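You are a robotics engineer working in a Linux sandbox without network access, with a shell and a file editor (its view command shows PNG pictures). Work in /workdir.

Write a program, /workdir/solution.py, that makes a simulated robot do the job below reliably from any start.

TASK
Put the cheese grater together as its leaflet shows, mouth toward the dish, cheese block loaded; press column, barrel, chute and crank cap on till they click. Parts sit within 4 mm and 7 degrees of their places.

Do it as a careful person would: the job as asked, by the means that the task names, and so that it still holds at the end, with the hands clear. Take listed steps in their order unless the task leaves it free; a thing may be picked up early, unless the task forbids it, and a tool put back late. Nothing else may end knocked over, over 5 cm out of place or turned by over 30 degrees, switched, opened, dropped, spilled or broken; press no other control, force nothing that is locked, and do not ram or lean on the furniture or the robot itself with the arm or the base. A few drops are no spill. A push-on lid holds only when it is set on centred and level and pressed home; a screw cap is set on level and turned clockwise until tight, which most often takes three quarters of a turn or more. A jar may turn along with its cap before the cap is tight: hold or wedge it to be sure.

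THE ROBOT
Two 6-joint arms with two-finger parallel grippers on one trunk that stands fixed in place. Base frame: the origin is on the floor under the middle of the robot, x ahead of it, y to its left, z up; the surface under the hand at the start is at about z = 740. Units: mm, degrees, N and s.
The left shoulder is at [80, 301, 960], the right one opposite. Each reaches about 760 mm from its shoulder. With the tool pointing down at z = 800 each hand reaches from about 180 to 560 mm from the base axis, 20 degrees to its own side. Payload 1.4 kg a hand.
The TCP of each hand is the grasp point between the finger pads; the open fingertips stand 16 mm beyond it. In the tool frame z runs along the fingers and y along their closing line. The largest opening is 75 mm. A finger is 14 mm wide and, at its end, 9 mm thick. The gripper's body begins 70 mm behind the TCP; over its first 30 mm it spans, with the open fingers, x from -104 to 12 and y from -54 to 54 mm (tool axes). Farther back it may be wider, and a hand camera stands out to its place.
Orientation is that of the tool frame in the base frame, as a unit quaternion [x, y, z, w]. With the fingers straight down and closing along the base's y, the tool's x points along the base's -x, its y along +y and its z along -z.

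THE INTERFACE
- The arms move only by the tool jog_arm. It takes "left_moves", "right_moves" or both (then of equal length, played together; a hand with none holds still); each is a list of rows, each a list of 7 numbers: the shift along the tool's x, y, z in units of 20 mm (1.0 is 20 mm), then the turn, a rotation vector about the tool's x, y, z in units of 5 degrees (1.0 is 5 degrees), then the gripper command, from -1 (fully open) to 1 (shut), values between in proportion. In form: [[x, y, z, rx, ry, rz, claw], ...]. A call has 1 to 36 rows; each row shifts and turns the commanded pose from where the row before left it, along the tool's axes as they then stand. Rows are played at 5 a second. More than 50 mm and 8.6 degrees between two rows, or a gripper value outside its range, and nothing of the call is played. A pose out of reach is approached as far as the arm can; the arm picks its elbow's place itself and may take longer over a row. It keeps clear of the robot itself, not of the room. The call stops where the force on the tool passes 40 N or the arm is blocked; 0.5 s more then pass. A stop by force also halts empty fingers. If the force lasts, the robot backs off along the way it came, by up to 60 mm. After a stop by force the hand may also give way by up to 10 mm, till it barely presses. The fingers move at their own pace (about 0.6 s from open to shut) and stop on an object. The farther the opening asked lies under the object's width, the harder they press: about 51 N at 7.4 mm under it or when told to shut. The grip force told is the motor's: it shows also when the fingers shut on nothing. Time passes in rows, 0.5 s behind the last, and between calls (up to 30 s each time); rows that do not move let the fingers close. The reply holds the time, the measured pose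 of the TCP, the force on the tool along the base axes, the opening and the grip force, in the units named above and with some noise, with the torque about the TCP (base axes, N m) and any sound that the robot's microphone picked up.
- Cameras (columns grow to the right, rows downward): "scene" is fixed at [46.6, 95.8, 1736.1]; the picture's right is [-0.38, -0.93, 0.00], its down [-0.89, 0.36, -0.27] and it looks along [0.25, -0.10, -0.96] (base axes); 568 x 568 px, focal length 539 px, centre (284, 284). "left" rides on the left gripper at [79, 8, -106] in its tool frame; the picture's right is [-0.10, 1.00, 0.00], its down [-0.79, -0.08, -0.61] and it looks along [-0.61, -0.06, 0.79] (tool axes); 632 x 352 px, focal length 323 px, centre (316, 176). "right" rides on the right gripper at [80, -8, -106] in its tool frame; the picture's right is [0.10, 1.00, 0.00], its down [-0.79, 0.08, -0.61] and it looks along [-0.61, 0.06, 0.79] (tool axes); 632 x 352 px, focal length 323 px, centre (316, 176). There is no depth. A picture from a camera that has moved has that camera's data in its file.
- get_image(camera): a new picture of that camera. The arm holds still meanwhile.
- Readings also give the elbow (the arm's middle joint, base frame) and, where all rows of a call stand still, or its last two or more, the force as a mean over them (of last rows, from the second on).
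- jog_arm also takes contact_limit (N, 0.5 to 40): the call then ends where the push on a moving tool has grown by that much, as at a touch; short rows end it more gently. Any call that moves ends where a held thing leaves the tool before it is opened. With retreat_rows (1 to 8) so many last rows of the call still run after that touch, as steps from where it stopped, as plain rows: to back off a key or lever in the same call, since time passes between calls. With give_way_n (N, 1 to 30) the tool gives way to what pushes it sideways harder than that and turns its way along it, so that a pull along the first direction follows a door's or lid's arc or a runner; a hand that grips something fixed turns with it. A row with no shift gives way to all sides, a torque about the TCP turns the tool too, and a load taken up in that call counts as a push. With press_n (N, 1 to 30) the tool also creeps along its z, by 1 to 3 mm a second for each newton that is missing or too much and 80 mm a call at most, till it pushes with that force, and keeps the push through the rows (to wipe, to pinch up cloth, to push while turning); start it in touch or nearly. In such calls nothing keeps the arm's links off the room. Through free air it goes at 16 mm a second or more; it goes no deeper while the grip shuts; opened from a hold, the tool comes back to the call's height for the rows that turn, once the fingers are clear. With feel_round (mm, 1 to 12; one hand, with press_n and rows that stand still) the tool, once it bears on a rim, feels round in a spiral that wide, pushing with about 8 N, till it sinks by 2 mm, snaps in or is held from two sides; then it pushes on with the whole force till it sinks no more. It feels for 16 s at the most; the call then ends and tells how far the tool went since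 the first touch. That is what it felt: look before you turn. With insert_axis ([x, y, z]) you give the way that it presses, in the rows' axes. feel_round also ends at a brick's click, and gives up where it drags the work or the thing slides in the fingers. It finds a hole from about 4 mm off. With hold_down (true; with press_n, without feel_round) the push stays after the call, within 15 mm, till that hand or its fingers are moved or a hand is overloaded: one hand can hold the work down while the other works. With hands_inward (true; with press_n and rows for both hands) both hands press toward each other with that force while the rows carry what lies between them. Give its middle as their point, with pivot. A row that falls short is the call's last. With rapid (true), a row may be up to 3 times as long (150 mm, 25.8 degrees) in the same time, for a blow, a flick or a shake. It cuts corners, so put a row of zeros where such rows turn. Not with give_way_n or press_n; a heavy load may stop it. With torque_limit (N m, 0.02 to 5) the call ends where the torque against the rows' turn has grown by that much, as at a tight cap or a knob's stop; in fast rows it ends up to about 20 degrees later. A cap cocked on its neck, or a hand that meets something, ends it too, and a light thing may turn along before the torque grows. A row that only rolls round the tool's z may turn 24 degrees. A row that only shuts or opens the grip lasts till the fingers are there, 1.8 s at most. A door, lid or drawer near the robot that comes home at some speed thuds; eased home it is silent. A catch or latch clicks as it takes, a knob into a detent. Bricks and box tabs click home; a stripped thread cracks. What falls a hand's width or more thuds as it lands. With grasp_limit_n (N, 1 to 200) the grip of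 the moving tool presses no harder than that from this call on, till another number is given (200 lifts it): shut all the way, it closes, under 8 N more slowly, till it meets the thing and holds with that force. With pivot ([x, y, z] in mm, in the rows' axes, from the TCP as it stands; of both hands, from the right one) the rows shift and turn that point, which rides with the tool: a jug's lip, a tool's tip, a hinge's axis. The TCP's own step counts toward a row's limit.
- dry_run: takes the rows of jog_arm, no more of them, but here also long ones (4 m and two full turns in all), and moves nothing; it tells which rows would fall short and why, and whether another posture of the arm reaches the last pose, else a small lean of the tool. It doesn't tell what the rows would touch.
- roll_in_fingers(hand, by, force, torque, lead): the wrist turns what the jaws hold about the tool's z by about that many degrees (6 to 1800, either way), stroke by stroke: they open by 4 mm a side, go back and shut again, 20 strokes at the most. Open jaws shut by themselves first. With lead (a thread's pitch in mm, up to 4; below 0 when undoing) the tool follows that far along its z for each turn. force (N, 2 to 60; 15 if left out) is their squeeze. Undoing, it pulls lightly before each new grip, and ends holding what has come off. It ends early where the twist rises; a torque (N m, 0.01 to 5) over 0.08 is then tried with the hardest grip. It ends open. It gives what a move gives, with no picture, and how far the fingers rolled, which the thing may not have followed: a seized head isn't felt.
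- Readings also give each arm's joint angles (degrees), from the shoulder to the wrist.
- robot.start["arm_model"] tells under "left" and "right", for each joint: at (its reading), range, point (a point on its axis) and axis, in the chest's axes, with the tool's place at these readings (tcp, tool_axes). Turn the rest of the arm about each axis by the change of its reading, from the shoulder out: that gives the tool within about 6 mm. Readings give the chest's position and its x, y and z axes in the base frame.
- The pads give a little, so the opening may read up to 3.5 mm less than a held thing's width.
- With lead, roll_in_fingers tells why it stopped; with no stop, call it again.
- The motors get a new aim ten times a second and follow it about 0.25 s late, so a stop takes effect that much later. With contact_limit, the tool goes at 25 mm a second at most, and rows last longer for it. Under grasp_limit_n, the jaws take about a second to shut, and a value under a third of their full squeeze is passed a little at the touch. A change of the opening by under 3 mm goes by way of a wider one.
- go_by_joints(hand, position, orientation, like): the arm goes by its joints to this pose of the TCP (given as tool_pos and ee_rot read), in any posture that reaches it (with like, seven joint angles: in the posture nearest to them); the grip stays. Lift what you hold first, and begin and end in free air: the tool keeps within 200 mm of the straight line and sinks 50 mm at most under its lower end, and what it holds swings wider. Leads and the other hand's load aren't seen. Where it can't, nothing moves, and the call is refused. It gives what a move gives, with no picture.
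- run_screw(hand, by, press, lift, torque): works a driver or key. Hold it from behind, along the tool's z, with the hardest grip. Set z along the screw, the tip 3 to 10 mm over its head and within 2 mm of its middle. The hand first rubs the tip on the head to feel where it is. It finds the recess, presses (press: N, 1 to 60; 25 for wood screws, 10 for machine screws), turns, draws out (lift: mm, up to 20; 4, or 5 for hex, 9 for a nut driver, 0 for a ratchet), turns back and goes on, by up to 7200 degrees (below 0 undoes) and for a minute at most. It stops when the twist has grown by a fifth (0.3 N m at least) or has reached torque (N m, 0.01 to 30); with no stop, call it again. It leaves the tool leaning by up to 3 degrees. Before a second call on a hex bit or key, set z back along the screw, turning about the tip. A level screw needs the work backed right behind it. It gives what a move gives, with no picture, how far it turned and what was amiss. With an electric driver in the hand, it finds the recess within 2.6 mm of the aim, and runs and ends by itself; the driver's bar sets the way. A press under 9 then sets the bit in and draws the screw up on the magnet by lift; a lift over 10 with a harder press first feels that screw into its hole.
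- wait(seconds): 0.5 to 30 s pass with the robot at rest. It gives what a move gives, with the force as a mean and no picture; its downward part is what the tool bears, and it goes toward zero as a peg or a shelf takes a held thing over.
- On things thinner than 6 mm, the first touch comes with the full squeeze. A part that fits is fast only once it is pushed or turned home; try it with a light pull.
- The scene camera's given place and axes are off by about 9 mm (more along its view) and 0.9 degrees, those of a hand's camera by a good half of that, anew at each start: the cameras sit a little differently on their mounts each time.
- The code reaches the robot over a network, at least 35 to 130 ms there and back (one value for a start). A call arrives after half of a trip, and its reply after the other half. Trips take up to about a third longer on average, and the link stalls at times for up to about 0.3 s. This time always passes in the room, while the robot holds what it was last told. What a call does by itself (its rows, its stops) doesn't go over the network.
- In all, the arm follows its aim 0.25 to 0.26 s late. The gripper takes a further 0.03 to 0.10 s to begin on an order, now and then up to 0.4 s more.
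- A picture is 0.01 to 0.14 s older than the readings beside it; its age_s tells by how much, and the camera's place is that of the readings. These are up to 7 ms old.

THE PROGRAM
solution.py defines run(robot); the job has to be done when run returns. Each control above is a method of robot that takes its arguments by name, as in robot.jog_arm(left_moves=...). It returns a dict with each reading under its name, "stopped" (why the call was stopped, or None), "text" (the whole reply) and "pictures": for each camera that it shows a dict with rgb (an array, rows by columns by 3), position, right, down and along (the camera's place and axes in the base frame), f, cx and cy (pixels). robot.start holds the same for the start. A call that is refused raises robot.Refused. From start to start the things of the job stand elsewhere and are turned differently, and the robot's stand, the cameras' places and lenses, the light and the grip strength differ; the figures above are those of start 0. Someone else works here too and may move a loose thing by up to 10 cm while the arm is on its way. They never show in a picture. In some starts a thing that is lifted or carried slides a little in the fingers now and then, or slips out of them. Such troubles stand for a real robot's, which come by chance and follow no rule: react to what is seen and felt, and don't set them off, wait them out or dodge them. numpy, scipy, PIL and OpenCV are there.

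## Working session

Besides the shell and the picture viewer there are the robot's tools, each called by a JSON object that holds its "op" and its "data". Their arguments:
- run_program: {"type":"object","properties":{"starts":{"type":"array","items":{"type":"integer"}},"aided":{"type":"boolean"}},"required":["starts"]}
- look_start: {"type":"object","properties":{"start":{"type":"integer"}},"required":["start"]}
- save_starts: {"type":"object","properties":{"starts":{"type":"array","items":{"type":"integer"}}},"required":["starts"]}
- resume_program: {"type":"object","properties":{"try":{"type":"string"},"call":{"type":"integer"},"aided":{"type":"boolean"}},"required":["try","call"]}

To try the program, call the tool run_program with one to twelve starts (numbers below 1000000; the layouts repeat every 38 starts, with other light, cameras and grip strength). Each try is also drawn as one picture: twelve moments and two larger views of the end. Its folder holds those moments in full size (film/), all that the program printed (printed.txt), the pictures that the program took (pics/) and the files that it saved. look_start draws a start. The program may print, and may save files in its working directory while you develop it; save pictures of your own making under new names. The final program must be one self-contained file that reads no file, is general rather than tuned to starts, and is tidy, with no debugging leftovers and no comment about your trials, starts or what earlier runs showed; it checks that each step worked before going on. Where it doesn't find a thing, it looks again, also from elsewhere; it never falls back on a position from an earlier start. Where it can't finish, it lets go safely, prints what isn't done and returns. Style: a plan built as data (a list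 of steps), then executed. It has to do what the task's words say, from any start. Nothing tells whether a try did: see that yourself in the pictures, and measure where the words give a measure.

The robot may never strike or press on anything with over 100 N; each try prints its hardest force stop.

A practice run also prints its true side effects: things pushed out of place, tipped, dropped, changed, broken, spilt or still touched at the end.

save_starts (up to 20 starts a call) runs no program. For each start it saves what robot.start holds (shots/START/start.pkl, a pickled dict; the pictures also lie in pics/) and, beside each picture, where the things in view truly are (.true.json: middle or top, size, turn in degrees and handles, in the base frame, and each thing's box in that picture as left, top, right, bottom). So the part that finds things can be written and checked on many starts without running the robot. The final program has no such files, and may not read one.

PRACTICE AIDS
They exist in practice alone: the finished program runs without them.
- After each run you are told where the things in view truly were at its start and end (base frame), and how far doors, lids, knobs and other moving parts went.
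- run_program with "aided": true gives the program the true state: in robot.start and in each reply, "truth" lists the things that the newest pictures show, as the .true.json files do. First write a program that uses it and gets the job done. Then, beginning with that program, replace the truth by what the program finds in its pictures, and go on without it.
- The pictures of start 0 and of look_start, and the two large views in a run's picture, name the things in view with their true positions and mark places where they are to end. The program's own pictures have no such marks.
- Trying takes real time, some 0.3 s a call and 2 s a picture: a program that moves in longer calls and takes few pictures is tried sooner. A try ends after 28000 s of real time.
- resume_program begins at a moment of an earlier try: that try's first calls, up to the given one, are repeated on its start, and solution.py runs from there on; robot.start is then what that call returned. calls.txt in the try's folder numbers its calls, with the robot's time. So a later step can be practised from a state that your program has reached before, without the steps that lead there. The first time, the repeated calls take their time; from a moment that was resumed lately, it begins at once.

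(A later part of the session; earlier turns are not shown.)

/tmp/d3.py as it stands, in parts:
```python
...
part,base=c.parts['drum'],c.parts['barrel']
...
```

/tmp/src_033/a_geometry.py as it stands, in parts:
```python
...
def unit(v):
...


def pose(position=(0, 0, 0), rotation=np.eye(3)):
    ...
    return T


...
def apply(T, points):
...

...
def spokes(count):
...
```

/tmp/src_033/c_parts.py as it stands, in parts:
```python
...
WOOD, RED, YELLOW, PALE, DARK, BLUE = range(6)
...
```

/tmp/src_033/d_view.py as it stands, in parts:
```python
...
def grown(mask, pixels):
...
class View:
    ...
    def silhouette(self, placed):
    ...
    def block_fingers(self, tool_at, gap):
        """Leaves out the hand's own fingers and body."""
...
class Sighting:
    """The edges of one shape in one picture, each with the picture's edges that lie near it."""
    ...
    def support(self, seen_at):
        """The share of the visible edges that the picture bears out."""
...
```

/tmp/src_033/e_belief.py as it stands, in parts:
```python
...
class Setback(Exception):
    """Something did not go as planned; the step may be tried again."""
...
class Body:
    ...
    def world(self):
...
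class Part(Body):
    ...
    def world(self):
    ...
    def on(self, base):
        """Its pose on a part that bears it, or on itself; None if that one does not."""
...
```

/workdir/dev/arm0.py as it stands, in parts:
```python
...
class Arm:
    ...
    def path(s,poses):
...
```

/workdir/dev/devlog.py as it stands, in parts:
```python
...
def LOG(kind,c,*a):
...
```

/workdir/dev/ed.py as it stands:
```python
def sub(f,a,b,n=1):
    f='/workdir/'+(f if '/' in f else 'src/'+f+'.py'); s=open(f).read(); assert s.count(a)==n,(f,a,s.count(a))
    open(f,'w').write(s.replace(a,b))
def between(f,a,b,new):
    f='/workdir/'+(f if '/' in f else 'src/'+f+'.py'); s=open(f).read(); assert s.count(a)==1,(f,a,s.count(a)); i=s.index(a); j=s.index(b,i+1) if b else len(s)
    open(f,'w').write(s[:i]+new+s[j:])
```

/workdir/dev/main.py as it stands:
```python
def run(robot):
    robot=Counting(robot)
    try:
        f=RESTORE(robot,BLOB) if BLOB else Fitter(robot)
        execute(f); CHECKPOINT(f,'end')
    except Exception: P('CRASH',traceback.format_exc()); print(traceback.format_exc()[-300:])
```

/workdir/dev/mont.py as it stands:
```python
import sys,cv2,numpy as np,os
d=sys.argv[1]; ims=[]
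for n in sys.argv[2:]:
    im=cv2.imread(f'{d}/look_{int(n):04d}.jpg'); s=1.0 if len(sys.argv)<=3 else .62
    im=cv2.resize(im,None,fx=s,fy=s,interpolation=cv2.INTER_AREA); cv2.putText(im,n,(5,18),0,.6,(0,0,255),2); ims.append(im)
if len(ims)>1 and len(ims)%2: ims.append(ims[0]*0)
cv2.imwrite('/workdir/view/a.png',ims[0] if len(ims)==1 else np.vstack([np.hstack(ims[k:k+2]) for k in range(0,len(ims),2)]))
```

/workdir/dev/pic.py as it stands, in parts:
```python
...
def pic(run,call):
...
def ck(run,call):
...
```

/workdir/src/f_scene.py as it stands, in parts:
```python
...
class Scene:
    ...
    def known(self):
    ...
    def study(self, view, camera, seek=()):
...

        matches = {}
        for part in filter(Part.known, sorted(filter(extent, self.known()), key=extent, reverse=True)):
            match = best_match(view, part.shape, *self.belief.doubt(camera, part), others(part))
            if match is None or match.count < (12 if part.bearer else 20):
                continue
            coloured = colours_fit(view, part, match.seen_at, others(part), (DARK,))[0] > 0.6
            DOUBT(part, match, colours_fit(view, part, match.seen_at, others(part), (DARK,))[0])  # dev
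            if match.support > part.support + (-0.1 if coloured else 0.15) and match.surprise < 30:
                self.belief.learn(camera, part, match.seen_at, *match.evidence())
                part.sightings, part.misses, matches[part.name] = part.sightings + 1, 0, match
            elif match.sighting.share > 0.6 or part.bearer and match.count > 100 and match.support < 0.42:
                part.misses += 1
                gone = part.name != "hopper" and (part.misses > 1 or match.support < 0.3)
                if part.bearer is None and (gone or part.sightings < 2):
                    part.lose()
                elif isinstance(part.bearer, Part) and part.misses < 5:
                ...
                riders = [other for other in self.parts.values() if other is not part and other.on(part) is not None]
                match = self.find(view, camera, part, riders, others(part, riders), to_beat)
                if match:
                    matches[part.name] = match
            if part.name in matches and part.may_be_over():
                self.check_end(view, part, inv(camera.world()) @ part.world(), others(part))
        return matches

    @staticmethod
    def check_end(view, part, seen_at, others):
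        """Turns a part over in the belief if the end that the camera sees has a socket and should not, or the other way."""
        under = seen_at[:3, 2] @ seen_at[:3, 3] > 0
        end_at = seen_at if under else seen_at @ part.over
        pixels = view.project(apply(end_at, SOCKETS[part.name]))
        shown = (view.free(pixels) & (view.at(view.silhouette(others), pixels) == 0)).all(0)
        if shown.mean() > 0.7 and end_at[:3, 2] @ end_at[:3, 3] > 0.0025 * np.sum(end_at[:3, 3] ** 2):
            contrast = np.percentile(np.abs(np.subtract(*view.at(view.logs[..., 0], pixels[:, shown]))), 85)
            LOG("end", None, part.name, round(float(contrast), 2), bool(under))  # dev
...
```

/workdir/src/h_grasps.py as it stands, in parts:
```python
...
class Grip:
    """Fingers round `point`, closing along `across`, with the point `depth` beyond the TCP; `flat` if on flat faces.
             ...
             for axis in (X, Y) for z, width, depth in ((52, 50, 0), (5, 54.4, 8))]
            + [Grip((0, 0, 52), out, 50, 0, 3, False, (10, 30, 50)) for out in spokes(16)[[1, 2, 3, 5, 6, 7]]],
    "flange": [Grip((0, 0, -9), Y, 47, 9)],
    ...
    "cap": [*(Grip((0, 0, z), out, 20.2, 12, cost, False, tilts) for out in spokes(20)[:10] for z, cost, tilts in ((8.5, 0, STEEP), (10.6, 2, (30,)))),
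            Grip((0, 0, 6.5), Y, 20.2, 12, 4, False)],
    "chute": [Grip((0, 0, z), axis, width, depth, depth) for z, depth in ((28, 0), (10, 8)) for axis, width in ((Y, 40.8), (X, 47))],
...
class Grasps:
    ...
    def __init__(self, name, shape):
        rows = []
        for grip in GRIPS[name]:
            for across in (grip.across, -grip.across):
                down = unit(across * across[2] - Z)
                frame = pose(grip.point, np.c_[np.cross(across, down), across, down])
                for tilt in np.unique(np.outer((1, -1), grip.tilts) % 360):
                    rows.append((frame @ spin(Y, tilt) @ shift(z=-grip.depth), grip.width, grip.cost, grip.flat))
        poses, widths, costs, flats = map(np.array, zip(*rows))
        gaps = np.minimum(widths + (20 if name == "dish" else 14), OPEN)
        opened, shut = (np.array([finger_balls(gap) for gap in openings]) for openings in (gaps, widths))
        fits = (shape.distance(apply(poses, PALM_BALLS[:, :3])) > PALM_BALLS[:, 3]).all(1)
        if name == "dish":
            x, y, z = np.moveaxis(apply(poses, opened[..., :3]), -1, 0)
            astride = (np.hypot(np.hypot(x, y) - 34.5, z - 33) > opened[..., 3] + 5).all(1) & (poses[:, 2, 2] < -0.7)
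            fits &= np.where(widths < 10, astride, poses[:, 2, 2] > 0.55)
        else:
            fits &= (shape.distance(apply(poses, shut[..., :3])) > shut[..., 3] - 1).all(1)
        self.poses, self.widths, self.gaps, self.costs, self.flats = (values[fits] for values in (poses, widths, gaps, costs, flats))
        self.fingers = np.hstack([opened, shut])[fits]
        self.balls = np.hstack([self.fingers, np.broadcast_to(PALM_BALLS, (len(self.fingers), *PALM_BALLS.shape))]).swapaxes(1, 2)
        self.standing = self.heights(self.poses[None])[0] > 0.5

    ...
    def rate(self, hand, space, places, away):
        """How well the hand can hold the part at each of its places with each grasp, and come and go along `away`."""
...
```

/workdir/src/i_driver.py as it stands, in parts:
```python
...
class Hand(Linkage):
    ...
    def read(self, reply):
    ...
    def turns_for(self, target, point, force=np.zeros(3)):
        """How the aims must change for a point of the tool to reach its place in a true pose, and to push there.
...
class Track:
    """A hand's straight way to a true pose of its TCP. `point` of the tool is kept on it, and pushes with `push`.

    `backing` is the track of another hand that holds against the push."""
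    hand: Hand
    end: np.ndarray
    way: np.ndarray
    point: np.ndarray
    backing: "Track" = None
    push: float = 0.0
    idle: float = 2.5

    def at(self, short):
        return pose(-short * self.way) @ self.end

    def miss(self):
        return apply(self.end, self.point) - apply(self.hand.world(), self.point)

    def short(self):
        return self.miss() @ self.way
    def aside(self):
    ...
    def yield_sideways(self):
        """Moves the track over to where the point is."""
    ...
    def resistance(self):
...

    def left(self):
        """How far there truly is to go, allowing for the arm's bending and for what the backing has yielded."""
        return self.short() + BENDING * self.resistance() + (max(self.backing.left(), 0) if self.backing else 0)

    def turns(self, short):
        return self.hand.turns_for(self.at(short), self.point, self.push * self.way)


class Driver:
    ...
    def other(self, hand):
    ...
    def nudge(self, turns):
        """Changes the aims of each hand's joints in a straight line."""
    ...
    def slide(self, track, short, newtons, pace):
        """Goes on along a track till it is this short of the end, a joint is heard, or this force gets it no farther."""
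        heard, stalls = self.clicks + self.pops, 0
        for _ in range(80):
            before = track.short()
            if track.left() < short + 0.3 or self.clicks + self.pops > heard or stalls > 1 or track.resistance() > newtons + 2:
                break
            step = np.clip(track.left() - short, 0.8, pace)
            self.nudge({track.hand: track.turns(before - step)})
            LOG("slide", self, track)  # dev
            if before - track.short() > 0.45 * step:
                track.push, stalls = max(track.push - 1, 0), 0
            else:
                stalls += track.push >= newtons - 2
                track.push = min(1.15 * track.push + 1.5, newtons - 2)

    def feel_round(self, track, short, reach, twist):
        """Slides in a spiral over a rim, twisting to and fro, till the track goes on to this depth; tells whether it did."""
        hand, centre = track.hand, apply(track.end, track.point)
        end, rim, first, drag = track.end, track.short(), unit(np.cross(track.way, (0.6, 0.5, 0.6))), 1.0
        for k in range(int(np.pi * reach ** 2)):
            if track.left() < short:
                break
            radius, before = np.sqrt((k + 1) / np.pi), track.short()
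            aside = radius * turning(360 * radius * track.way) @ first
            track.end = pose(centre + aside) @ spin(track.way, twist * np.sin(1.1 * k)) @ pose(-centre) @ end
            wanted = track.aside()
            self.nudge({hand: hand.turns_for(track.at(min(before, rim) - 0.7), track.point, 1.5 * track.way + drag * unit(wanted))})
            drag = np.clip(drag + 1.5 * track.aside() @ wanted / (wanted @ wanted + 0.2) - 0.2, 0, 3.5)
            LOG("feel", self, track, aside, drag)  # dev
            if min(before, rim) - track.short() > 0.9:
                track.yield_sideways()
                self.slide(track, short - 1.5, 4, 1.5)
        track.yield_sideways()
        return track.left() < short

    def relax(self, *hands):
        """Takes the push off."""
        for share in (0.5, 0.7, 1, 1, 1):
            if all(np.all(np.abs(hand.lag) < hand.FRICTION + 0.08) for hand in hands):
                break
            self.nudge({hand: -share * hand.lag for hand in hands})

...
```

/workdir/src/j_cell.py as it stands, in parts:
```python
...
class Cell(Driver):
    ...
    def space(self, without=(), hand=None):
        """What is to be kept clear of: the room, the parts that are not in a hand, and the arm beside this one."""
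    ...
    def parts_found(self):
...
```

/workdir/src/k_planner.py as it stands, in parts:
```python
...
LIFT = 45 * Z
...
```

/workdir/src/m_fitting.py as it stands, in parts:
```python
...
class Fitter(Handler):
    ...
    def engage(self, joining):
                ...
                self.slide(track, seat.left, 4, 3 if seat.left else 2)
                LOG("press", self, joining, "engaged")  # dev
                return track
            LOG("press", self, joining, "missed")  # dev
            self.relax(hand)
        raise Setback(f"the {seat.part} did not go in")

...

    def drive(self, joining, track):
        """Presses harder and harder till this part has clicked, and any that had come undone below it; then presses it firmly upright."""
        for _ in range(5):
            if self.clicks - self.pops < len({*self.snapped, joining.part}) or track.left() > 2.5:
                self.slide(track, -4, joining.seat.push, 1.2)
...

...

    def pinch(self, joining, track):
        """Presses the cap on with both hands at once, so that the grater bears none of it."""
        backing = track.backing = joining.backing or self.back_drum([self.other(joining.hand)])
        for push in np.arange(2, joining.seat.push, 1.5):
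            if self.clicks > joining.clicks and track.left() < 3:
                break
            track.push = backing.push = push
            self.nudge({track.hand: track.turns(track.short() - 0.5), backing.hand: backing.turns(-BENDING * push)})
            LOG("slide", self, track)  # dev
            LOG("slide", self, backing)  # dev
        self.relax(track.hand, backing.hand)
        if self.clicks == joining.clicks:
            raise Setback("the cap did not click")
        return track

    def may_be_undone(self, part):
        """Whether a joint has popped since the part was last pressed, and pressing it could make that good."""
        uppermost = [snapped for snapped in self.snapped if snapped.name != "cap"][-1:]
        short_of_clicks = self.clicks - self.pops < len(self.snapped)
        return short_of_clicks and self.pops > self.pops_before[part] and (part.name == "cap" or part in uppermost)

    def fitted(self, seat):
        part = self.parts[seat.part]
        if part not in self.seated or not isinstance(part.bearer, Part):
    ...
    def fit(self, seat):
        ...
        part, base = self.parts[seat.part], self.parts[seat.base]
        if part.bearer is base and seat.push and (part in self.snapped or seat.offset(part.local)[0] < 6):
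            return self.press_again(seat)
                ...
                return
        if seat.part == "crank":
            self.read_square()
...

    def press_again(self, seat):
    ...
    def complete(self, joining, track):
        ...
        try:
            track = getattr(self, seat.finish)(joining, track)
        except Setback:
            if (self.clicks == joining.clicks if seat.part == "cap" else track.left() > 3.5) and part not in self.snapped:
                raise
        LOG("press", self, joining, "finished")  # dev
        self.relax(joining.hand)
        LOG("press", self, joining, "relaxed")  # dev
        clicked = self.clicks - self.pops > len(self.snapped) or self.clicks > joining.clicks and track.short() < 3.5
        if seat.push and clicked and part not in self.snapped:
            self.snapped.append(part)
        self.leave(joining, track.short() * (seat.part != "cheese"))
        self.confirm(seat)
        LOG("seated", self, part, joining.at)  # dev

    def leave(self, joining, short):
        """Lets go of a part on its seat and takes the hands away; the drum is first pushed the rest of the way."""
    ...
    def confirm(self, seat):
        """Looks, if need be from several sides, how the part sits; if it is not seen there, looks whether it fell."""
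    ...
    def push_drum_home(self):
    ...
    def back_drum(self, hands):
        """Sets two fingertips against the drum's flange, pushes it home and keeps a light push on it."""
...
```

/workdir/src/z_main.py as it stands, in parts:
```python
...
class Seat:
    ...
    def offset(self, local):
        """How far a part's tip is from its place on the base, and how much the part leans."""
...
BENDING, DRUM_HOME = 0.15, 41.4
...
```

View /workdir/view/a.png

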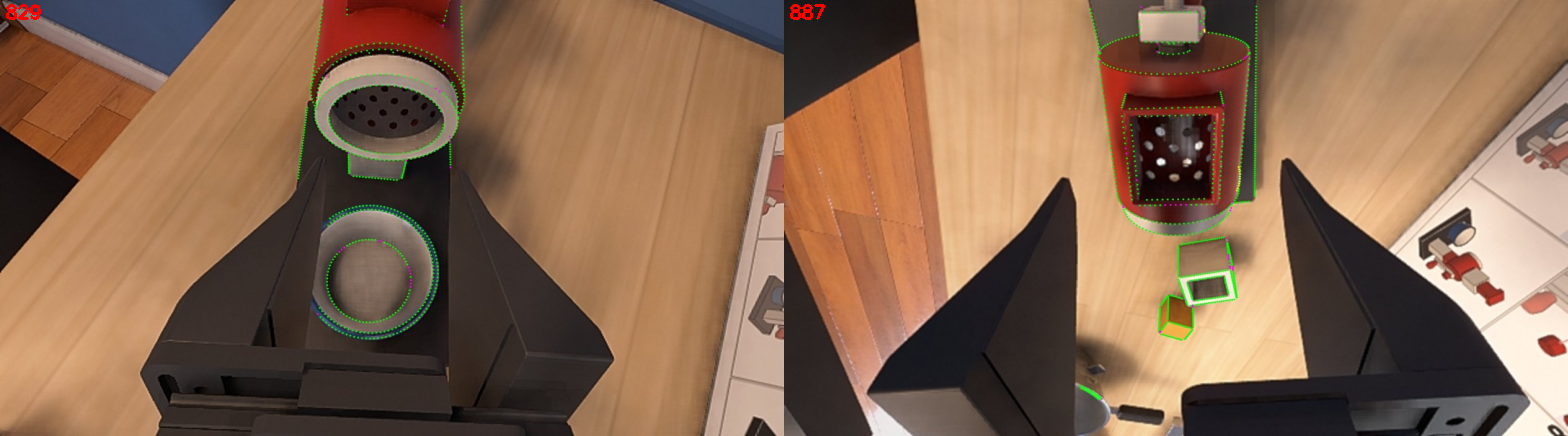

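```bash
cd /workdir; cat > /tmp/red.py <<'E'
import sys,re; sys.path.insert(0,'/workdir/dev')
from pic import *
for d in sorted(glob.glob('/workdir/runs/03[34]_start*')):
    run=os.path.basename(d); L=open(d+'/log.txt').read()
    looks={int(a):b for a,b in re.findall(r'\[(\d+) \d+s\] LOOK (.)',L)}
    out=[]
    for f in sorted(glob.glob(d+'/ck_*.bin')):
        n=int(f[-8:-4])
        if n not in looks or n<500: continue
        c=ck(run,n); cap=c.parts['cap']
        if not isinstance(cap.bearer,Part): continue
        v,_,_=pic(run,n); h=c.hands[looks[n]=='r']; v.block_fingers(inv(h.camera.local),h.gap)
        seen=inv(h.camera.world()); oth=[(o.shape,seen@o.world()) for o in c.scene.known() if o is not cap]
        s=Sighting(v,cap.shape,seen@cap.world(),oth,reach=3)
        if len(s.points)<12: continue
        inside=v.silhouette([(cap.shape,seen@cap.world())])
        w=v.colours[(v.blocked==0)&(grown(1-inside,2)==0)]
        w2=v.colours[(v.blocked==0)&(v.silhouette(oth)==0)&(grown(1-inside,2)==0)]
        out.append(f"{n}: n{len(s.points)} s{s.support(seen@cap.world()):.2f} red {np.mean(w==RED):.2f}/{len(w)} free {len(w2)}")
    print(run,' | '.join(out[:3]))
E
export OMP_NUM_THREADS=1 OPENBLAS_NUM_THREADS=1; time python /tmp/red.py 2>&1 | grep -v Warn
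```

```text
033_start153 
033_start160 1282: n82 s0.78 red 1.00/1031 free 182 | 1369: n29 s0.83 red 0.87/696 free 422
033_start161 1043: n80 s0.64 red 1.00/1231 free 0
033_start168 
033_start169 
033_start171 
033_start172 764: n71 s0.77 red 1.00/1052 free 475 | 919: n34 s0.91 red 0.78/954 free 586
033_start175 911: n53 s0.74 red 1.00/930 free 0 | 1041: n40 s0.65 red 0.95/1531 free 0 | 1093: n55 s0.88 red 0.81/772 free 507
033_start176 705: n64 s0.65 red 0.99/909 free 0
033_start180 693: n74 s0.79 red 1.00/920 free 146 | 852: n41 s0.79 red 0.87/617 free 407
033_start181 715: n61 s0.76 red 1.00/915 free 0
033_start188 994: n51 s0.77 red 1.00/919 free 0 | 1059: n26 s0.80 red 0.71/930 free 543 | 1114: n45 s0.86 red 0.84/593 free 372
034_start191 943: n68 s0.76 red 1.00/929 free 0 | 1012: n49 s0.77 red 0.82/673 free 435
034_start196 719: n74 s0.79 red 1.00/1124 free 0 | 785: n51 s0.75 red 0.80/912 free 593 | 901: n59 s0.64 red 1.00/429 free 18
034_start197 806: n56 s0.65 red 1.00/933 free 0 | 882: n55 s0.72 red 0.79/872 free 565 | 940: n32 s0.79 red 0.80/608 free 383
034_start200 621: n77 s0.82 red 1.00/947 free 174 | 802: n24 s0.91 red 0.77/346 free 109
034_start201 696: n81 s0.81 red 1.00/1229 free 250 | 815: n16 s0.89 red 0.99/857 free 0
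034_start206 
034_start207 882: n53 s0.53 red 0.00/917 free 0 | 930: n54 s0.50 red 0.00/920 free 0
034_start209 778: n72 s0.68 red 0.99/1177 free 0 | 845: n47 s0.79 red 0.85/775 free 512 | 938: n21 s0.80 red 0.54/180 free 49
034_start212 947: n69 s0.64 red 1.00/935 free 0 | 1060: n61 s0.71 red 0.99/1739 free 0 | 1171: n40 s0.81 red 0.88/499 free 169
034_start215 714: n49 s0.71 red 1.00/816 free 0
034_start223 725: n75 s0.83 red 0.99/990 free 530 | 797: n55 s0.81 red 0.87/734 free 507
034_start227 756: n59 s0.73 red 1.00/1167 free 0 | 883: n32 s0.77 red 0.51/374 free 248
real	2m9.729s
user	2m5.361s
sys	0m0.731s
```

```bash
cd /workdir; awk '/STEP put the cap/{f=1} f' runs/034_start197/log.txt | grep -v "jog\|step \|held" | sed 's/lag.*//; s/  */ /g' | cut -c1-130 | awk '/PRESS lined/{g=1} g' | head -42
```

```text
[586 764s] PRESS lined cap left 12.2 [ 0.2 0.4 12.2 0.2 0.1 -0.4] F [ 1.5 -0.2 0.5] clicks 2 0
[587 765s] slide r short 10.3 left 10.4 push 0.0 res 3.5 side [0. 0. 0.4] F [-2.9 -3.6 3. ] 
[588 766s] slide r short 9.7 left 10.0 push 0.0 res 4.8 side [-0.7 -0. 0.7] F [-3.4 -5. 3.2] 
[589 766s] slide r short 8.5 left 9.4 push 1.5 res 5.9 side [ 0.2 0. -0.4] F [-0.2 -5.9 -1.2] 
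[590 768s] slide r short 8.0 left 9.5 push 0.5 res 5.9 side [-0.2 -0. -0.3] F [-2. -6. 0.] 
[591 768s] slide r short 7.1 left 9.3 push 2.0 res 4.4 side [-0.6 -0. 0.1] F [ 2.5 -4.3 -1.2] 
[592 769s] slide r short 7.1 left 9.4 push 1.0 res 4.1 side [-0.6 -0. 0.3] F [ 1.3 -4. -2.2] 
[593 770s] slide r short 6.3 left 9.1 push 2.0 res 5.0 side [-0.6 -0. 0.8] F [ 0.8 -5. -1.1] 
[594 771s] slide r short 6.1 left 9.5 push 1.0 res 7.4 side [-1.3 -0.1 0.6] F [-2.5 -7.5 0.4] 
[595 772s] slide r short 5.2 left 8.5 push 2.0 res 6.2 side [-1.1 -0. 0.9] F [ 0.4 -6.2 -0.4] 
[596 773s] slide r short 4.7 left 8.9 push 1.0 res 6.5 side [-1.1 -0. 1.5] F [-2.5 -6.6 2.9] 
[597 774s] slide r short 3.5 left 7.9 push 2.0 res 7.9 side [-1. -0. 0.7] F [-2.2 -8. 2.3] 
[598 775s] slide r short 3.1 left 7.8 push 1.0 res 8.0 side [-1.4 -0.1 -0. ] F [-2.9 -8.1 2.3] 
[599 776s] slide r short 3.1 left 7.8 push 2.0 res 6.2 side [-0.5 -0. 1.1] F [ 0.8 -6.2 0.9] 
[600 777s] slide r short 2.2 left 7.6 push 2.0 res 8.0 side [-0.5 -0. 0.6] F [-1.5 -8.1 0.5] 
[601 778s] slide r short 2.0 left 7.3 push 1.0 res 7.1 side [-0.3 -0. 0.5] F [-0.7 -7.1 -0.2] 
[602 779s] slide r short 1.6 left 7.3 push 2.0 res 8.7 side [-0.4 -0. 0. ] F [-3.1 -8.8 0.1] 
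[602 779s] PRESS touched cap left 7.3 [0. 0.4 1.6 0.1 0.1 0.1] F [-3.1 -8.8 0.1] clicks 2 0
[603 780s] feel short 1.6 left 6.9 res 5.4 drag 2.0 want [-0.2 -0. 0.5] at [-0. -0. -0.5] F [ 2.4 -5.3 -0.4] 0.1
[604 781s] text: heard: pop
[604 781s] feel short -0.0 left 0.4 res 2.2 drag 0.0 want [0.7 0. 0.4] at [3.1 0.1 3.5] F [-2.6 -2.3 0.5] 0.9
[605 782s] slide r short -1.3 left -0.8 push 2.0 res 3.0 side [0.3 0. 0.7] F [-1.1 -3. -2.7] 
[605 782s] PRESS engaged cap left -0.8 [-2.8 2.8 -1.3 -0.1 0.2 -0.2] F [-1.1 -3. -2.7] clicks 2 1
[606 783s] slide r short -2.5 left -1.0 push 2.0 res 3.8 side [0.3 0. 0.3] F [-2.8 -3.9 0.6] 
[606 783s] slide l short 1.2 left 1.2 push 2.0 res 2.4 side [-1. -0. 2.3] F [-2.1 2.3 -1.8] 
[607 784s] slide r short -3.1 left -1.7 push 3.5 res 4.5 side [-0.4 -0. 0.3] F [ 2.6 -4.4 -0.8] 
[607 784s] slide l short 0.8 left 1.1 push 3.5 res 4.4 side [-2.6 -0.1 0.6] F [-6.2 4.2 -1.2] 
[608 785s] slide r short -3.9 left -2.6 push 5.0 res 6.0 side [-0.1 -0. -0.1] F [ 1.4 -5.9 -0.1] 
[608 785s] slide l short 0.4 left 0.8 push 5.0 res 5.5 side [-0.8 -0. 1.9] F [ 3.5 5.6 -0.2] 
[609 786s] slide r short -4.7 left -3.0 push 6.5 res 8.7 side [0.4 0. 0. ] F [ 2.1 -8.6 -0.6] 
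[609 786s] slide l short 0.3 left 0.7 push 6.5 res 5.4 side [-0.7 -0. 2.1] F [-0.5 5.4 -1.4] 
[610 787s] slide r short -5.7 left -3.7 push 8.0 res 10.3 side [ 1.2 0. -0.1] F [ -2.8 -10.4 3. ] 
[610 787s] slide l short 0.1 left 0.8 push 8.0 res 7.6 side [-0.3 -0. 2.3] F [2.7 7.7 0. ] 
[611 788s] slide r short -6.6 left -3.9 push 9.5 res 12.0 side [ 0.1 0. -0.6] F [ -2.1 -12.1 0.7] 
[611 788s] slide l short 0.4 left 1.2 push 9.5 res 8.4 side [-1.8 -0.1 1.5] F [-5.1 8.2 -1.7] 
[612 789s] slide r short -7.7 left -5.2 push 11.0 res 10.2 side [ 2. 0.1 -1.3] F [ 3.9 -10. -2.3] 
[612 789s] slide l short 0.2 left 1.3 push 11.0 res 9.9 side [-0.7 -0. 2.3] F [ 3.7 10. 1.5] 
[613 790s] slide r short -9.5 left -5.2 push 12.5 res 16.3 side [ 1.1 0.1 -1.4] F [ -3.4 -16.5 2.8] 
[613 790s] slide l short 0.8 left 2.2 push 12.5 res 12.0 side [-0.6 -0. 2.9] F [ 4.4 12.2 2.2] 
[614 791s] slide r short -10.9 left -6.9 push 14.0 res 16.8 side [ 1.6 0.1 -2.1] F [ -2.1 -16.9 2.2] 
[614 791s] slide l short 0.3 left 1.9 push 14.0 res 13.0 side [-1.3 -0.1 2.6] F [-3.6 12.9 -0.5] 
[615 792s] slide r short -12.3 left -7.5 push 15.5 res 19.4 side [ 0.9 0. -2.5] F [ -1.6 -19.5 0.3] 
```

```bash
cd /workdir; rm -rf /tmp/src_034; cp -r src /tmp/src_034; cat > /tmp/e1.py <<'E'
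exec(open('/workdir/dev/ed.py').read())
f='i_driver'
sub(f,'''    `backing` is the track of another hand that holds against the push."""
    hand: Hand
    end: np.ndarray
    way: np.ndarray
    point: np.ndarray
    backing: "Track" = None
    push: float = 0.0
    idle: float = 2.5
''','''    `backing` is the track of another hand that holds against the push; the aim lies `bias` beside the track."""
    hand: Hand
    end: np.ndarray
    way: np.ndarray
    point: np.ndarray
    backing: "Track" = None
    push: float = 0.0
    idle: float = 2.5
    bias: np.ndarray = (0, 0, 0)
''')
sub(f,'''    def left(self):
        """How far there truly is to go, allowing for the arm's bending and for what the backing has yielded."""
        return self.short() + BENDING * self.resistance() + (max(self.backing.left(), 0) if self.backing else 0)

    def turns(self, short):
        return self.hand.turns_for(self.at(short), self.point, self.push * self.way)
''','''    def yielded(self):
        return max(self.backing.left(), 0) if self.backing else 0

    def gap(self):
        """How far there is to go, with what the backing has yielded."""
        return self.short() + self.yielded()

    def left(self):
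        """How far there truly is to go, allowing also for the arm's bending."""
        return self.gap() + BENDING * self.resistance()

    def turns(self, short):
        return self.hand.turns_for(pose(self.bias) @ self.at(short), self.point, self.push * self.way)
''')
sub(f,'''            before = track.short()
            if track.left() < short + 0.3''','''            before = track.gap()
            if track.left() < short + 0.3''')
sub(f,'''            self.nudge({track.hand: track.turns(before - step)})
            LOG("slide", self, track)  # dev
            if before - track.short() > 0.45 * step:''','''            self.nudge({track.hand: track.turns(track.short() - step)})
            LOG("slide", self, track)  # dev
            if before - track.gap() > 0.45 * step:''')
sub(f,'''        hand, centre = track.hand, apply(track.end, track.point)
        end, rim, first, drag = track.end, track.short(), unit''','''        hand, centre, yielded = track.hand, apply(track.end, track.point), track.yielded()
        end, rim, first, drag = track.end, track.gap(), unit''')
sub(f,'''            radius, before = np.sqrt((k + 1) / np.pi), track.short()
''','''            radius, reached = np.sqrt((k + 1) / np.pi), min(track.gap(), rim)
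''')
sub(f,'track.at(min(before, rim) - 0.7), track.point','track.at(reached - yielded - 0.7), track.point')
sub(f,'if min(before, rim) - track.short() > 0.9:','if reached - track.gap() > 0.9:')
sub(f,'''    def relax(self, *hands):''','''    def pulls_free(self, track):
        """Whether a light pull takes a hand well back along its track."""
        back = Track(track.hand, track.at(track.short() + 12), -track.way, track.point)
        self.slide(back, 0, 4, 2)
        LOG("pull", self, round(back.short(), 1))  # dev
        free = back.short() < 3
        self.relax(track.hand)
        return free

    def relax(self, *hands):''')

f='m_fitting'
sub(f,'''                LOG("press", self, joining, "engaged")  # dev
                return track
''','''                LOG("press", self, joining, "engaged")  # dev
                if not track.backing or track.left() < 4.2 or self.clicks > joining.clicks:
                    return track
''')
sub(f,'''            if self.clicks - self.pops < len({*self.snapped, joining.part}) or track.left() > 2.5:''','''            if not self.all_clicked(joining.part) or track.left() > 2.5:''')
sub(f,'''    def drive(self, joining, track):''','''    def all_clicked(self, part):
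        return self.clicks - self.pops >= len({*self.snapped, part})

    def drive(self, joining, track):''')
between(f,'    def pinch(self','    def may_be_undone','''    def pinch(self, joining, track):
        """Presses the cap on with both hands at once, each kept on the drum's axis, so that the grater bears none of it."""
        backing = track.backing = joining.backing or self.back_drum([self.other(joining.hand)])
        heard = self.clicks + self.pops
        for side in (track, backing):
            side.yield_sideways()
        for push in np.arange(2, joining.seat.push, 1.5):
            if self.clicks + self.pops > heard or self.clicks > joining.clicks and self.all_clicked(joining.part):
                break
            for side in (track, backing):
                side.push, side.bias = push, np.clip(side.bias + 0.5 * side.aside(), -5, 5)
            self.nudge({track.hand: track.turns(track.short() - 0.5), backing.hand: backing.turns(-BENDING * push)})
            LOG("slide", self, track)  # dev
            LOG("slide", self, backing)  # dev
        return track

    def has_snapped(self, joining, track):
        """Whether the part has clicked on. After a pop the click may have been that other joint's; then a light pull tries the cap."""
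        if self.clicks == joining.clicks or self.all_clicked(joining.part):
            return self.clicks > joining.clicks
        return not self.pulls_free(track) if track.backing else track.short() < 3.5

''')
between(f,'        try:\n            track = getattr(self, seat.finish)','        self.leave(joining, track.short()','''        try:
            track = getattr(self, seat.finish)(joining, track)
        except Setback:
            if track.left() > 3.5 and self.clicks == joining.clicks and part not in self.snapped:
                raise
        LOG("press", self, joining, "finished")  # dev
        self.relax(*self.hands)
        LOG("press", self, joining, "relaxed")  # dev
        if seat.push and part not in self.snapped:
            if self.has_snapped(joining, track):
                self.snapped.append(part)
            elif seat.part == "cap":
                raise Setback("the cap did not click")
''')
between(f,'        if part.bearer is base and seat.push and (part in self.snapped','        if seat.part == "crank":','''        if part.bearer is base and (part.sightings < 2 or not seat.push):
            self.confirm(seat)
        if part.bearer is base and seat.push and (part in self.snapped or seat.offset(part.local)[0] < 6):
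            return self.press_again(seat)
        if part.bearer is base and seat.part == "drum" and not self.fitted(seat):
            self.push_drum_home()
            return self.confirm(seat)
        if self.fitted(seat) or not self.parts_found():
            return
''')

f='f_scene'
sub(f,'''            if match.support > part.support + (-0.1 if coloured else 0.15) and match.surprise < 30:''','''            bare_hub = part.name == "cap" and isinstance(part.bearer, Part) and view.share(RED, part.shape, match.seen_at) < 0.25
            if match.support > part.support + (-0.1 if coloured else 0.15) and match.surprise < 30 and not bare_hub:''')
f='d_view'
sub(f,'''    @staticmethod
    def at(image, pixels):''','''    def share(self, colour, shape, seen_at):
        """The share of one colour inside a shape's outline."""
        inside = self.colours[self.silhouette([(shape, seen_at)]) > self.blocked]
        return np.sum(inside == colour) / max(len(inside), 1)

    @staticmethod
    def at(image, pixels):''')
f='h_grasps'
sub(f,'''            Grip((0, 0, 6.5), Y, 20.2, 12, 4, False)],''','''            Grip((0, 0, 6.5), Y, 20.2, 12, 4, False), Grip((0, 0, 7.35), Z, 14.7, 10, 6)],''')
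sub(f,'down = unit(across * across[2] - Z)','down = unit(across * across[2] - Z) if abs(across[2]) < 1 else X')
sub(f,'(10, 30, 50)) for out in spokes(16)','(10, 30, 50, 90, 120)) for out in spokes(16)')
E
python /tmp/e1.py && python build.py dev && cat src/k_planner.py; grep -n "def pose" -A12 src/a_geometry.py
```

```text
2608 lines
# ---------------------------------------------------------------- choosing hands, grasps and stops

LIFT = 45 * Z
YAWS = spin(Z, np.arange(0, 360, 20))


@dataclass
class Move:
    """One carry: which hand takes the part by which of its grasps, and to which goal or first to which stop on the table.

    `tools` are the poses in which a hand will take or leave the part on its whole way."""
    hand: Hand
    grasps: Grasps
    index: int
    score: float
    goal: int = None
    stop: np.ndarray = None
    origin: np.ndarray = None
    tools: np.ndarray = None

    def __post_init__(self):
        self.grasp, self.width, self.gap = (values[self.index] for values in (self.grasps.poses, self.grasps.widths, self.grasps.gaps))


def dragging(start, ends, shares):
    """The poses at these shares of a straight drag over the table, to each of these ends."""
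    ends, shares = inv(start) @ ends, np.array(shares)
    return start @ pose(ends[..., None, :3, 3] * shares[:, None]) @ spin(Z, yaw_of(ends)[..., None] * shares)


def assembled(stand):
    """The poses of the parts of the finished grater, in their order."""
    built = {"foot": stand}
    for seat in SEATS:
        built[seat.part] = built[seat.base] @ seat.at
    return built


class Planner(Cell):
    STOP_COST = 7.0

    def __init__(self, robot):
        super().__init__(robot)
        self.grasps = {name: Grasps(name, self.parts.get(name, self.parts["drum"]).shape) for name in GRIPS}
        self.restlessness, self.waiting = 0.0, []

    def spots(self, part, radius, shunned=None):
        """Spots on the table that are well apart from each other, and by this radius from the other things and some balls."""
        (near, right), (far, left) = self.span
        spots = grid(np.arange(near + max(radius - 25, 0), far + 1, 12), np.arange(right, left + 1, 12), [TABLE + 8])
        space = self.space([part])
        space.balls = shunned
        balls = np.c_[spots, np.full(len(spots), radius)][:, None] + np.outer((0, 2 * part.shape.middle[2] - 20), (0, 0, 1, 0))
        room = space.clearance(balls, 30, table=False)
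        room -= 0.01 * norm(spots[:, :2] - (400, 60), axis=1)
        while room.max() > 3:
            spot = spots[room.argmax()]
            room[norm(spots - spot, axis=1) < 42] = 0
            yield standing(*spot[:2], 0)

    def stops(self, part, shunned=None):
        """For each free spot, the poses in which the part may be left there: upright, as it last lay, or a drum on its side."""
        rests, radius = [YAWS[:5] if part.period == 1 else YAWS], norm(part.shape.corners[:, :2], axis=1).max()
        if part.name == "drum" or part.lay_at[2, 2] < 0.99:
            lying = spin(Y, 92.2) @ spin(Z, (0, 90, 180, 270)) if part.name == "drum" else part.lay_at
            rests += [*part.shape.resting(YAWS[:, None] @ lying)]
            radius = max(radius, 0.82 * part.shape.radius)
        return (spot @ np.vstack(rests) for spot in self.spots(part, radius, shunned))

    def choose(self, part, lift, goals, away, costs, without=()):
        """The first carry on the best way of the part to one of these poses, if need be by way of the table."""
        grasps, space = self.grasps[part.name], self.space([part, *without])

        def rate(places, away):
            return np.hstack([grasps.rate(hand, space, places, away) for hand in self.hands])

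        def weaker(a, b):
            return 0.8 * np.minimum(a, b) + 0.1 * (a + b)

        taking, ending = rate(part.world()[None], lift)[0], rate(goals, away) - costs
        enough = weaker(taking.max(), ending.max()) - self.STOP_COST - 2
        scores = weaker(taking, ending.max(0))
        stops, stopping = [HERE], np.full((1, len(scores)), -np.inf)
        onward, worth = stopping, ending.max(0)
        for tried, places in enumerate(self.stops(part)):
            if scores.max() >= enough - 0.7 * tried:
                break
            stops, stopping, worth = [*stops, *places], np.vstack([stopping, rate(places, LIFT)]), ending.max(0)
            for _ in range(3):
                onward = weaker(stopping, weaker(stopping, worth).max(1, keepdims=True)) - self.STOP_COST
                worth = np.maximum(worth, onward.max(0))
            scores = weaker(taking, worth)
        first = (scores + self.restlessness * self.rng.random(len(scores))).argmax()
        LOG("choose", self, part, taking, ending, stops, scores)  # dev
        side, index = divmod(first, len(grasps.poses))
        move, way = Move(self.hands[side], grasps, index, scores[first]), [(part.world(), first)]
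        while len(way) < 7 and ending[:, grasp := way[-1][1]].max() < onward[:, grasp].max():
            stop = onward[:, grasp].argmax()
            way += [(stops[stop], grasp), (stops[stop], weaker(stopping[stop], worth).argmax())]
        move.goal, move.stop = ending[:, way[-1][1]].argmax(), way[1][0] if way[1:] else None
        move.tools = np.array([place @ grasps.poses[grasp % len(grasps.poses)] for place, grasp in (*way, (goals[move.goal], way[-1][1]))])
        return move

    def grater(self, stand, before):
        """The room with the grater on this stand, as far as it is built when the turn of some part comes."""
        built = assembled(stand)
        placed = [(self.parts[name].shape, built[name]) for name in list(built)[:list(built).index(before)]]
        return Space(self.room, placed + [(part.shape, part.world()) for part in self.scene.known() if part.name == "hopper"])

    def reach_later(self, part, places, stand):
        """How well a part could be picked up from these places when its turn comes."""
        space = self.grater(stand, part.name)
        return np.max([self.grasps[part.name].rate(hand, space, places, LIFT) for hand in self.hands], (0, 2))

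    def hemmed_in(self):
        """The loose parts over which the grater would grow."""
        stand = self.parts["foot"].world()
        return [part for part in self.loose() if part.name != "dish"
                and self.reach_later(part, part.world()[None], stand)[0] < min(self.reach_later(part, part.world()[None], shift(y=999))[0] - 4, 24)]

    def ease(self, stand):
        """How well one hand could work at the crank and the other at the mouth, with the foot standing so."""
        built, space = assembled(stand), self.grater(stand, "drum")
        built["flange"], built["drum"], axis = built["drum"], built["drum"] @ shift(z=-9), built["drum"][:3, 2]

        def rate(name, hand, away):
            grasps = self.grasps[name]
            return grasps.rate(hand, space, built[name][None], away * axis)[0, grasps.standing | (away < 0)].max()

        best = -np.inf
        for hand in self.hands:
            if (crank := rate("crank", hand, 45)) > 0:
                other = self.other(hand)
                best = max(best, min(crank, rate("cap", hand, 35), rate("flange", other, -20), rate("drum", other, -80)))
        return best

    def choose_stand(self):
        """The shortest drag of the foot to where the work is easy, and the loose parts that are in its way."""
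        foot, grasps, loose = self.parts["foot"], self.grasps["foot"], self.loose()
        start = foot.world()
        yaws = [yaw_of(start), *grid((90, -90), (0, 12, -12, 24, -24)).sum(1)]
        x, y, yaw = grid(np.arange(260, 540, 20), np.arange(-60, 200, 20), yaws).T
        ways = dragging(start, standing(x, y, yaw), np.linspace(0, 1, 9))
        corners = apply(ways, foot.shape.corners[foot.shape.corners[:, 2] < 1])
        front = min(self.span[0][0] - 15, corners[0, 0, :, 0].min())
        clear = (self.room.distance(corners) > 25) & (corners[..., 0] > front) & (corners[..., 1] > self.room.mill + 185)
        into = inv(ways)
        hit = np.array([foot.shape.distance(apply(into, np.r_[apply(part.world(), part.shape.middle)[:2], TABLE + 5])).min(1)
                        < norm(part.shape.corners[:, :2], axis=1).max() + 10 for part in loose]).T
        costs = np.add(*apart(start, ways[:, -1])) + 70 * hit.sum(1)
        for k in sorted(np.flatnonzero(clear[:, -1].all(1)), key=costs.__getitem__):
            if self.ease(ways[k, -1]) > 32:
                blockers = list(compress(loose, hit[k]))
                space = self.space([foot, *blockers, self.parts["dish"]] if self.parts["dish"].bearer else [foot, *blockers])
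                scores = np.array([grasps.rate(hand, space, ways[k], 0 * Z).min(0) for hand in self.hands])
                if scores.max() > 15:
                    side, index = np.unravel_index(scores.argmax(), scores.shape)
                    return Move(self.hands[side], grasps, index, scores.max()), ways[k], blockers
        raise Setback("no better place was found for the foot")
15:def pose(position=(0, 0, 0), rotation=np.eye(3)):
16-    T = np.zeros(np.broadcast_shapes(np.shape(position)[:-1], np.shape(rotation)[:-2]) + (4, 4))
17-    T[..., :3, :3], T[..., :3, 3], T[..., 3, 3] = rotation, position, 1
18-    return T
19-
20-
21-def turning(vectors):
22-    matrices = Rotation.from_rotvec(np.radians(vectors).reshape(-1, 3)).as_matrix()
23-    return matrices.reshape(np.shape(vectors)[:-1] + (3, 3))
24-
25-
26-def shift(x=0.0, y=0.0, z=0.0):
27-    return pose(np.stack(np.broadcast_arrays(x, y, z), -1))
```

```bash
cd /workdir; cat > /tmp/e2.py <<'E'
exec(open('/workdir/dev/ed.py').read())
sub('m_fitting','''        if self.clicks == joining.clicks or self.all_clicked(joining.part):
            return self.clicks > joining.clicks
''','''        if self.clicks == joining.clicks or self.all_clicked(joining.part):
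            return self.all_clicked(joining.part)
''')
E
python /tmp/e2.py; python build.py dev; cat > /tmp/d4.py <<'E'
import sys,re; sys.path.insert(0,'/workdir/dev')
from pic import *
os.chdir('/tmp')
for run,n,name in (('034_start206',910,'cap'),('034_start212',385,'drum')):
    c=ck(run,n); p=c.parts[name]; g=c.grasps[name]
    print(run,len(g.poses),p.world()[:3,3],p.world()[:3,2],'in foot',(inv(c.parts['foot'].world())@p.world())[:3,2:].T)
    for h in c.hands:
        s=g.rate(h,c.space([p]),p.world()[None],LIFT)[0]; k=s.argmax()
        print(h.name,s.max(),np.isfinite(s).sum(),g.widths[k],(p.world()@g.poses[k])[:3,2])
E
export OMP_NUM_THREADS=1; python /tmp/d4.py; rm -f view/a.png; python dev/mont.py runs/034_start206 906 910
```

```text
2608 lines
034_start206 420 [433.2  63.  750.6] [0.4 0.9 0. ] in foot [[ -1.   -0.1   0. ]
 [104.4 -11.    9.9]]
left -inf 0 20.2 [-0.4 -0.9 -0. ]
right -inf 0 20.2 [-0.4 -0.9 -0. ]
034_start212 252 [450.5 135.1 767.3] [ 0.3  0.9 -0. ] in foot [[   0.7   -0.7   -0. ]
 [ -34.4 -110.8   26.8]]
left 30.941955631526078 6 50.0 [-0.2  0.  -1. ]
right -inf 0 50.0 [-0.5 -0.9 -0.1]
```

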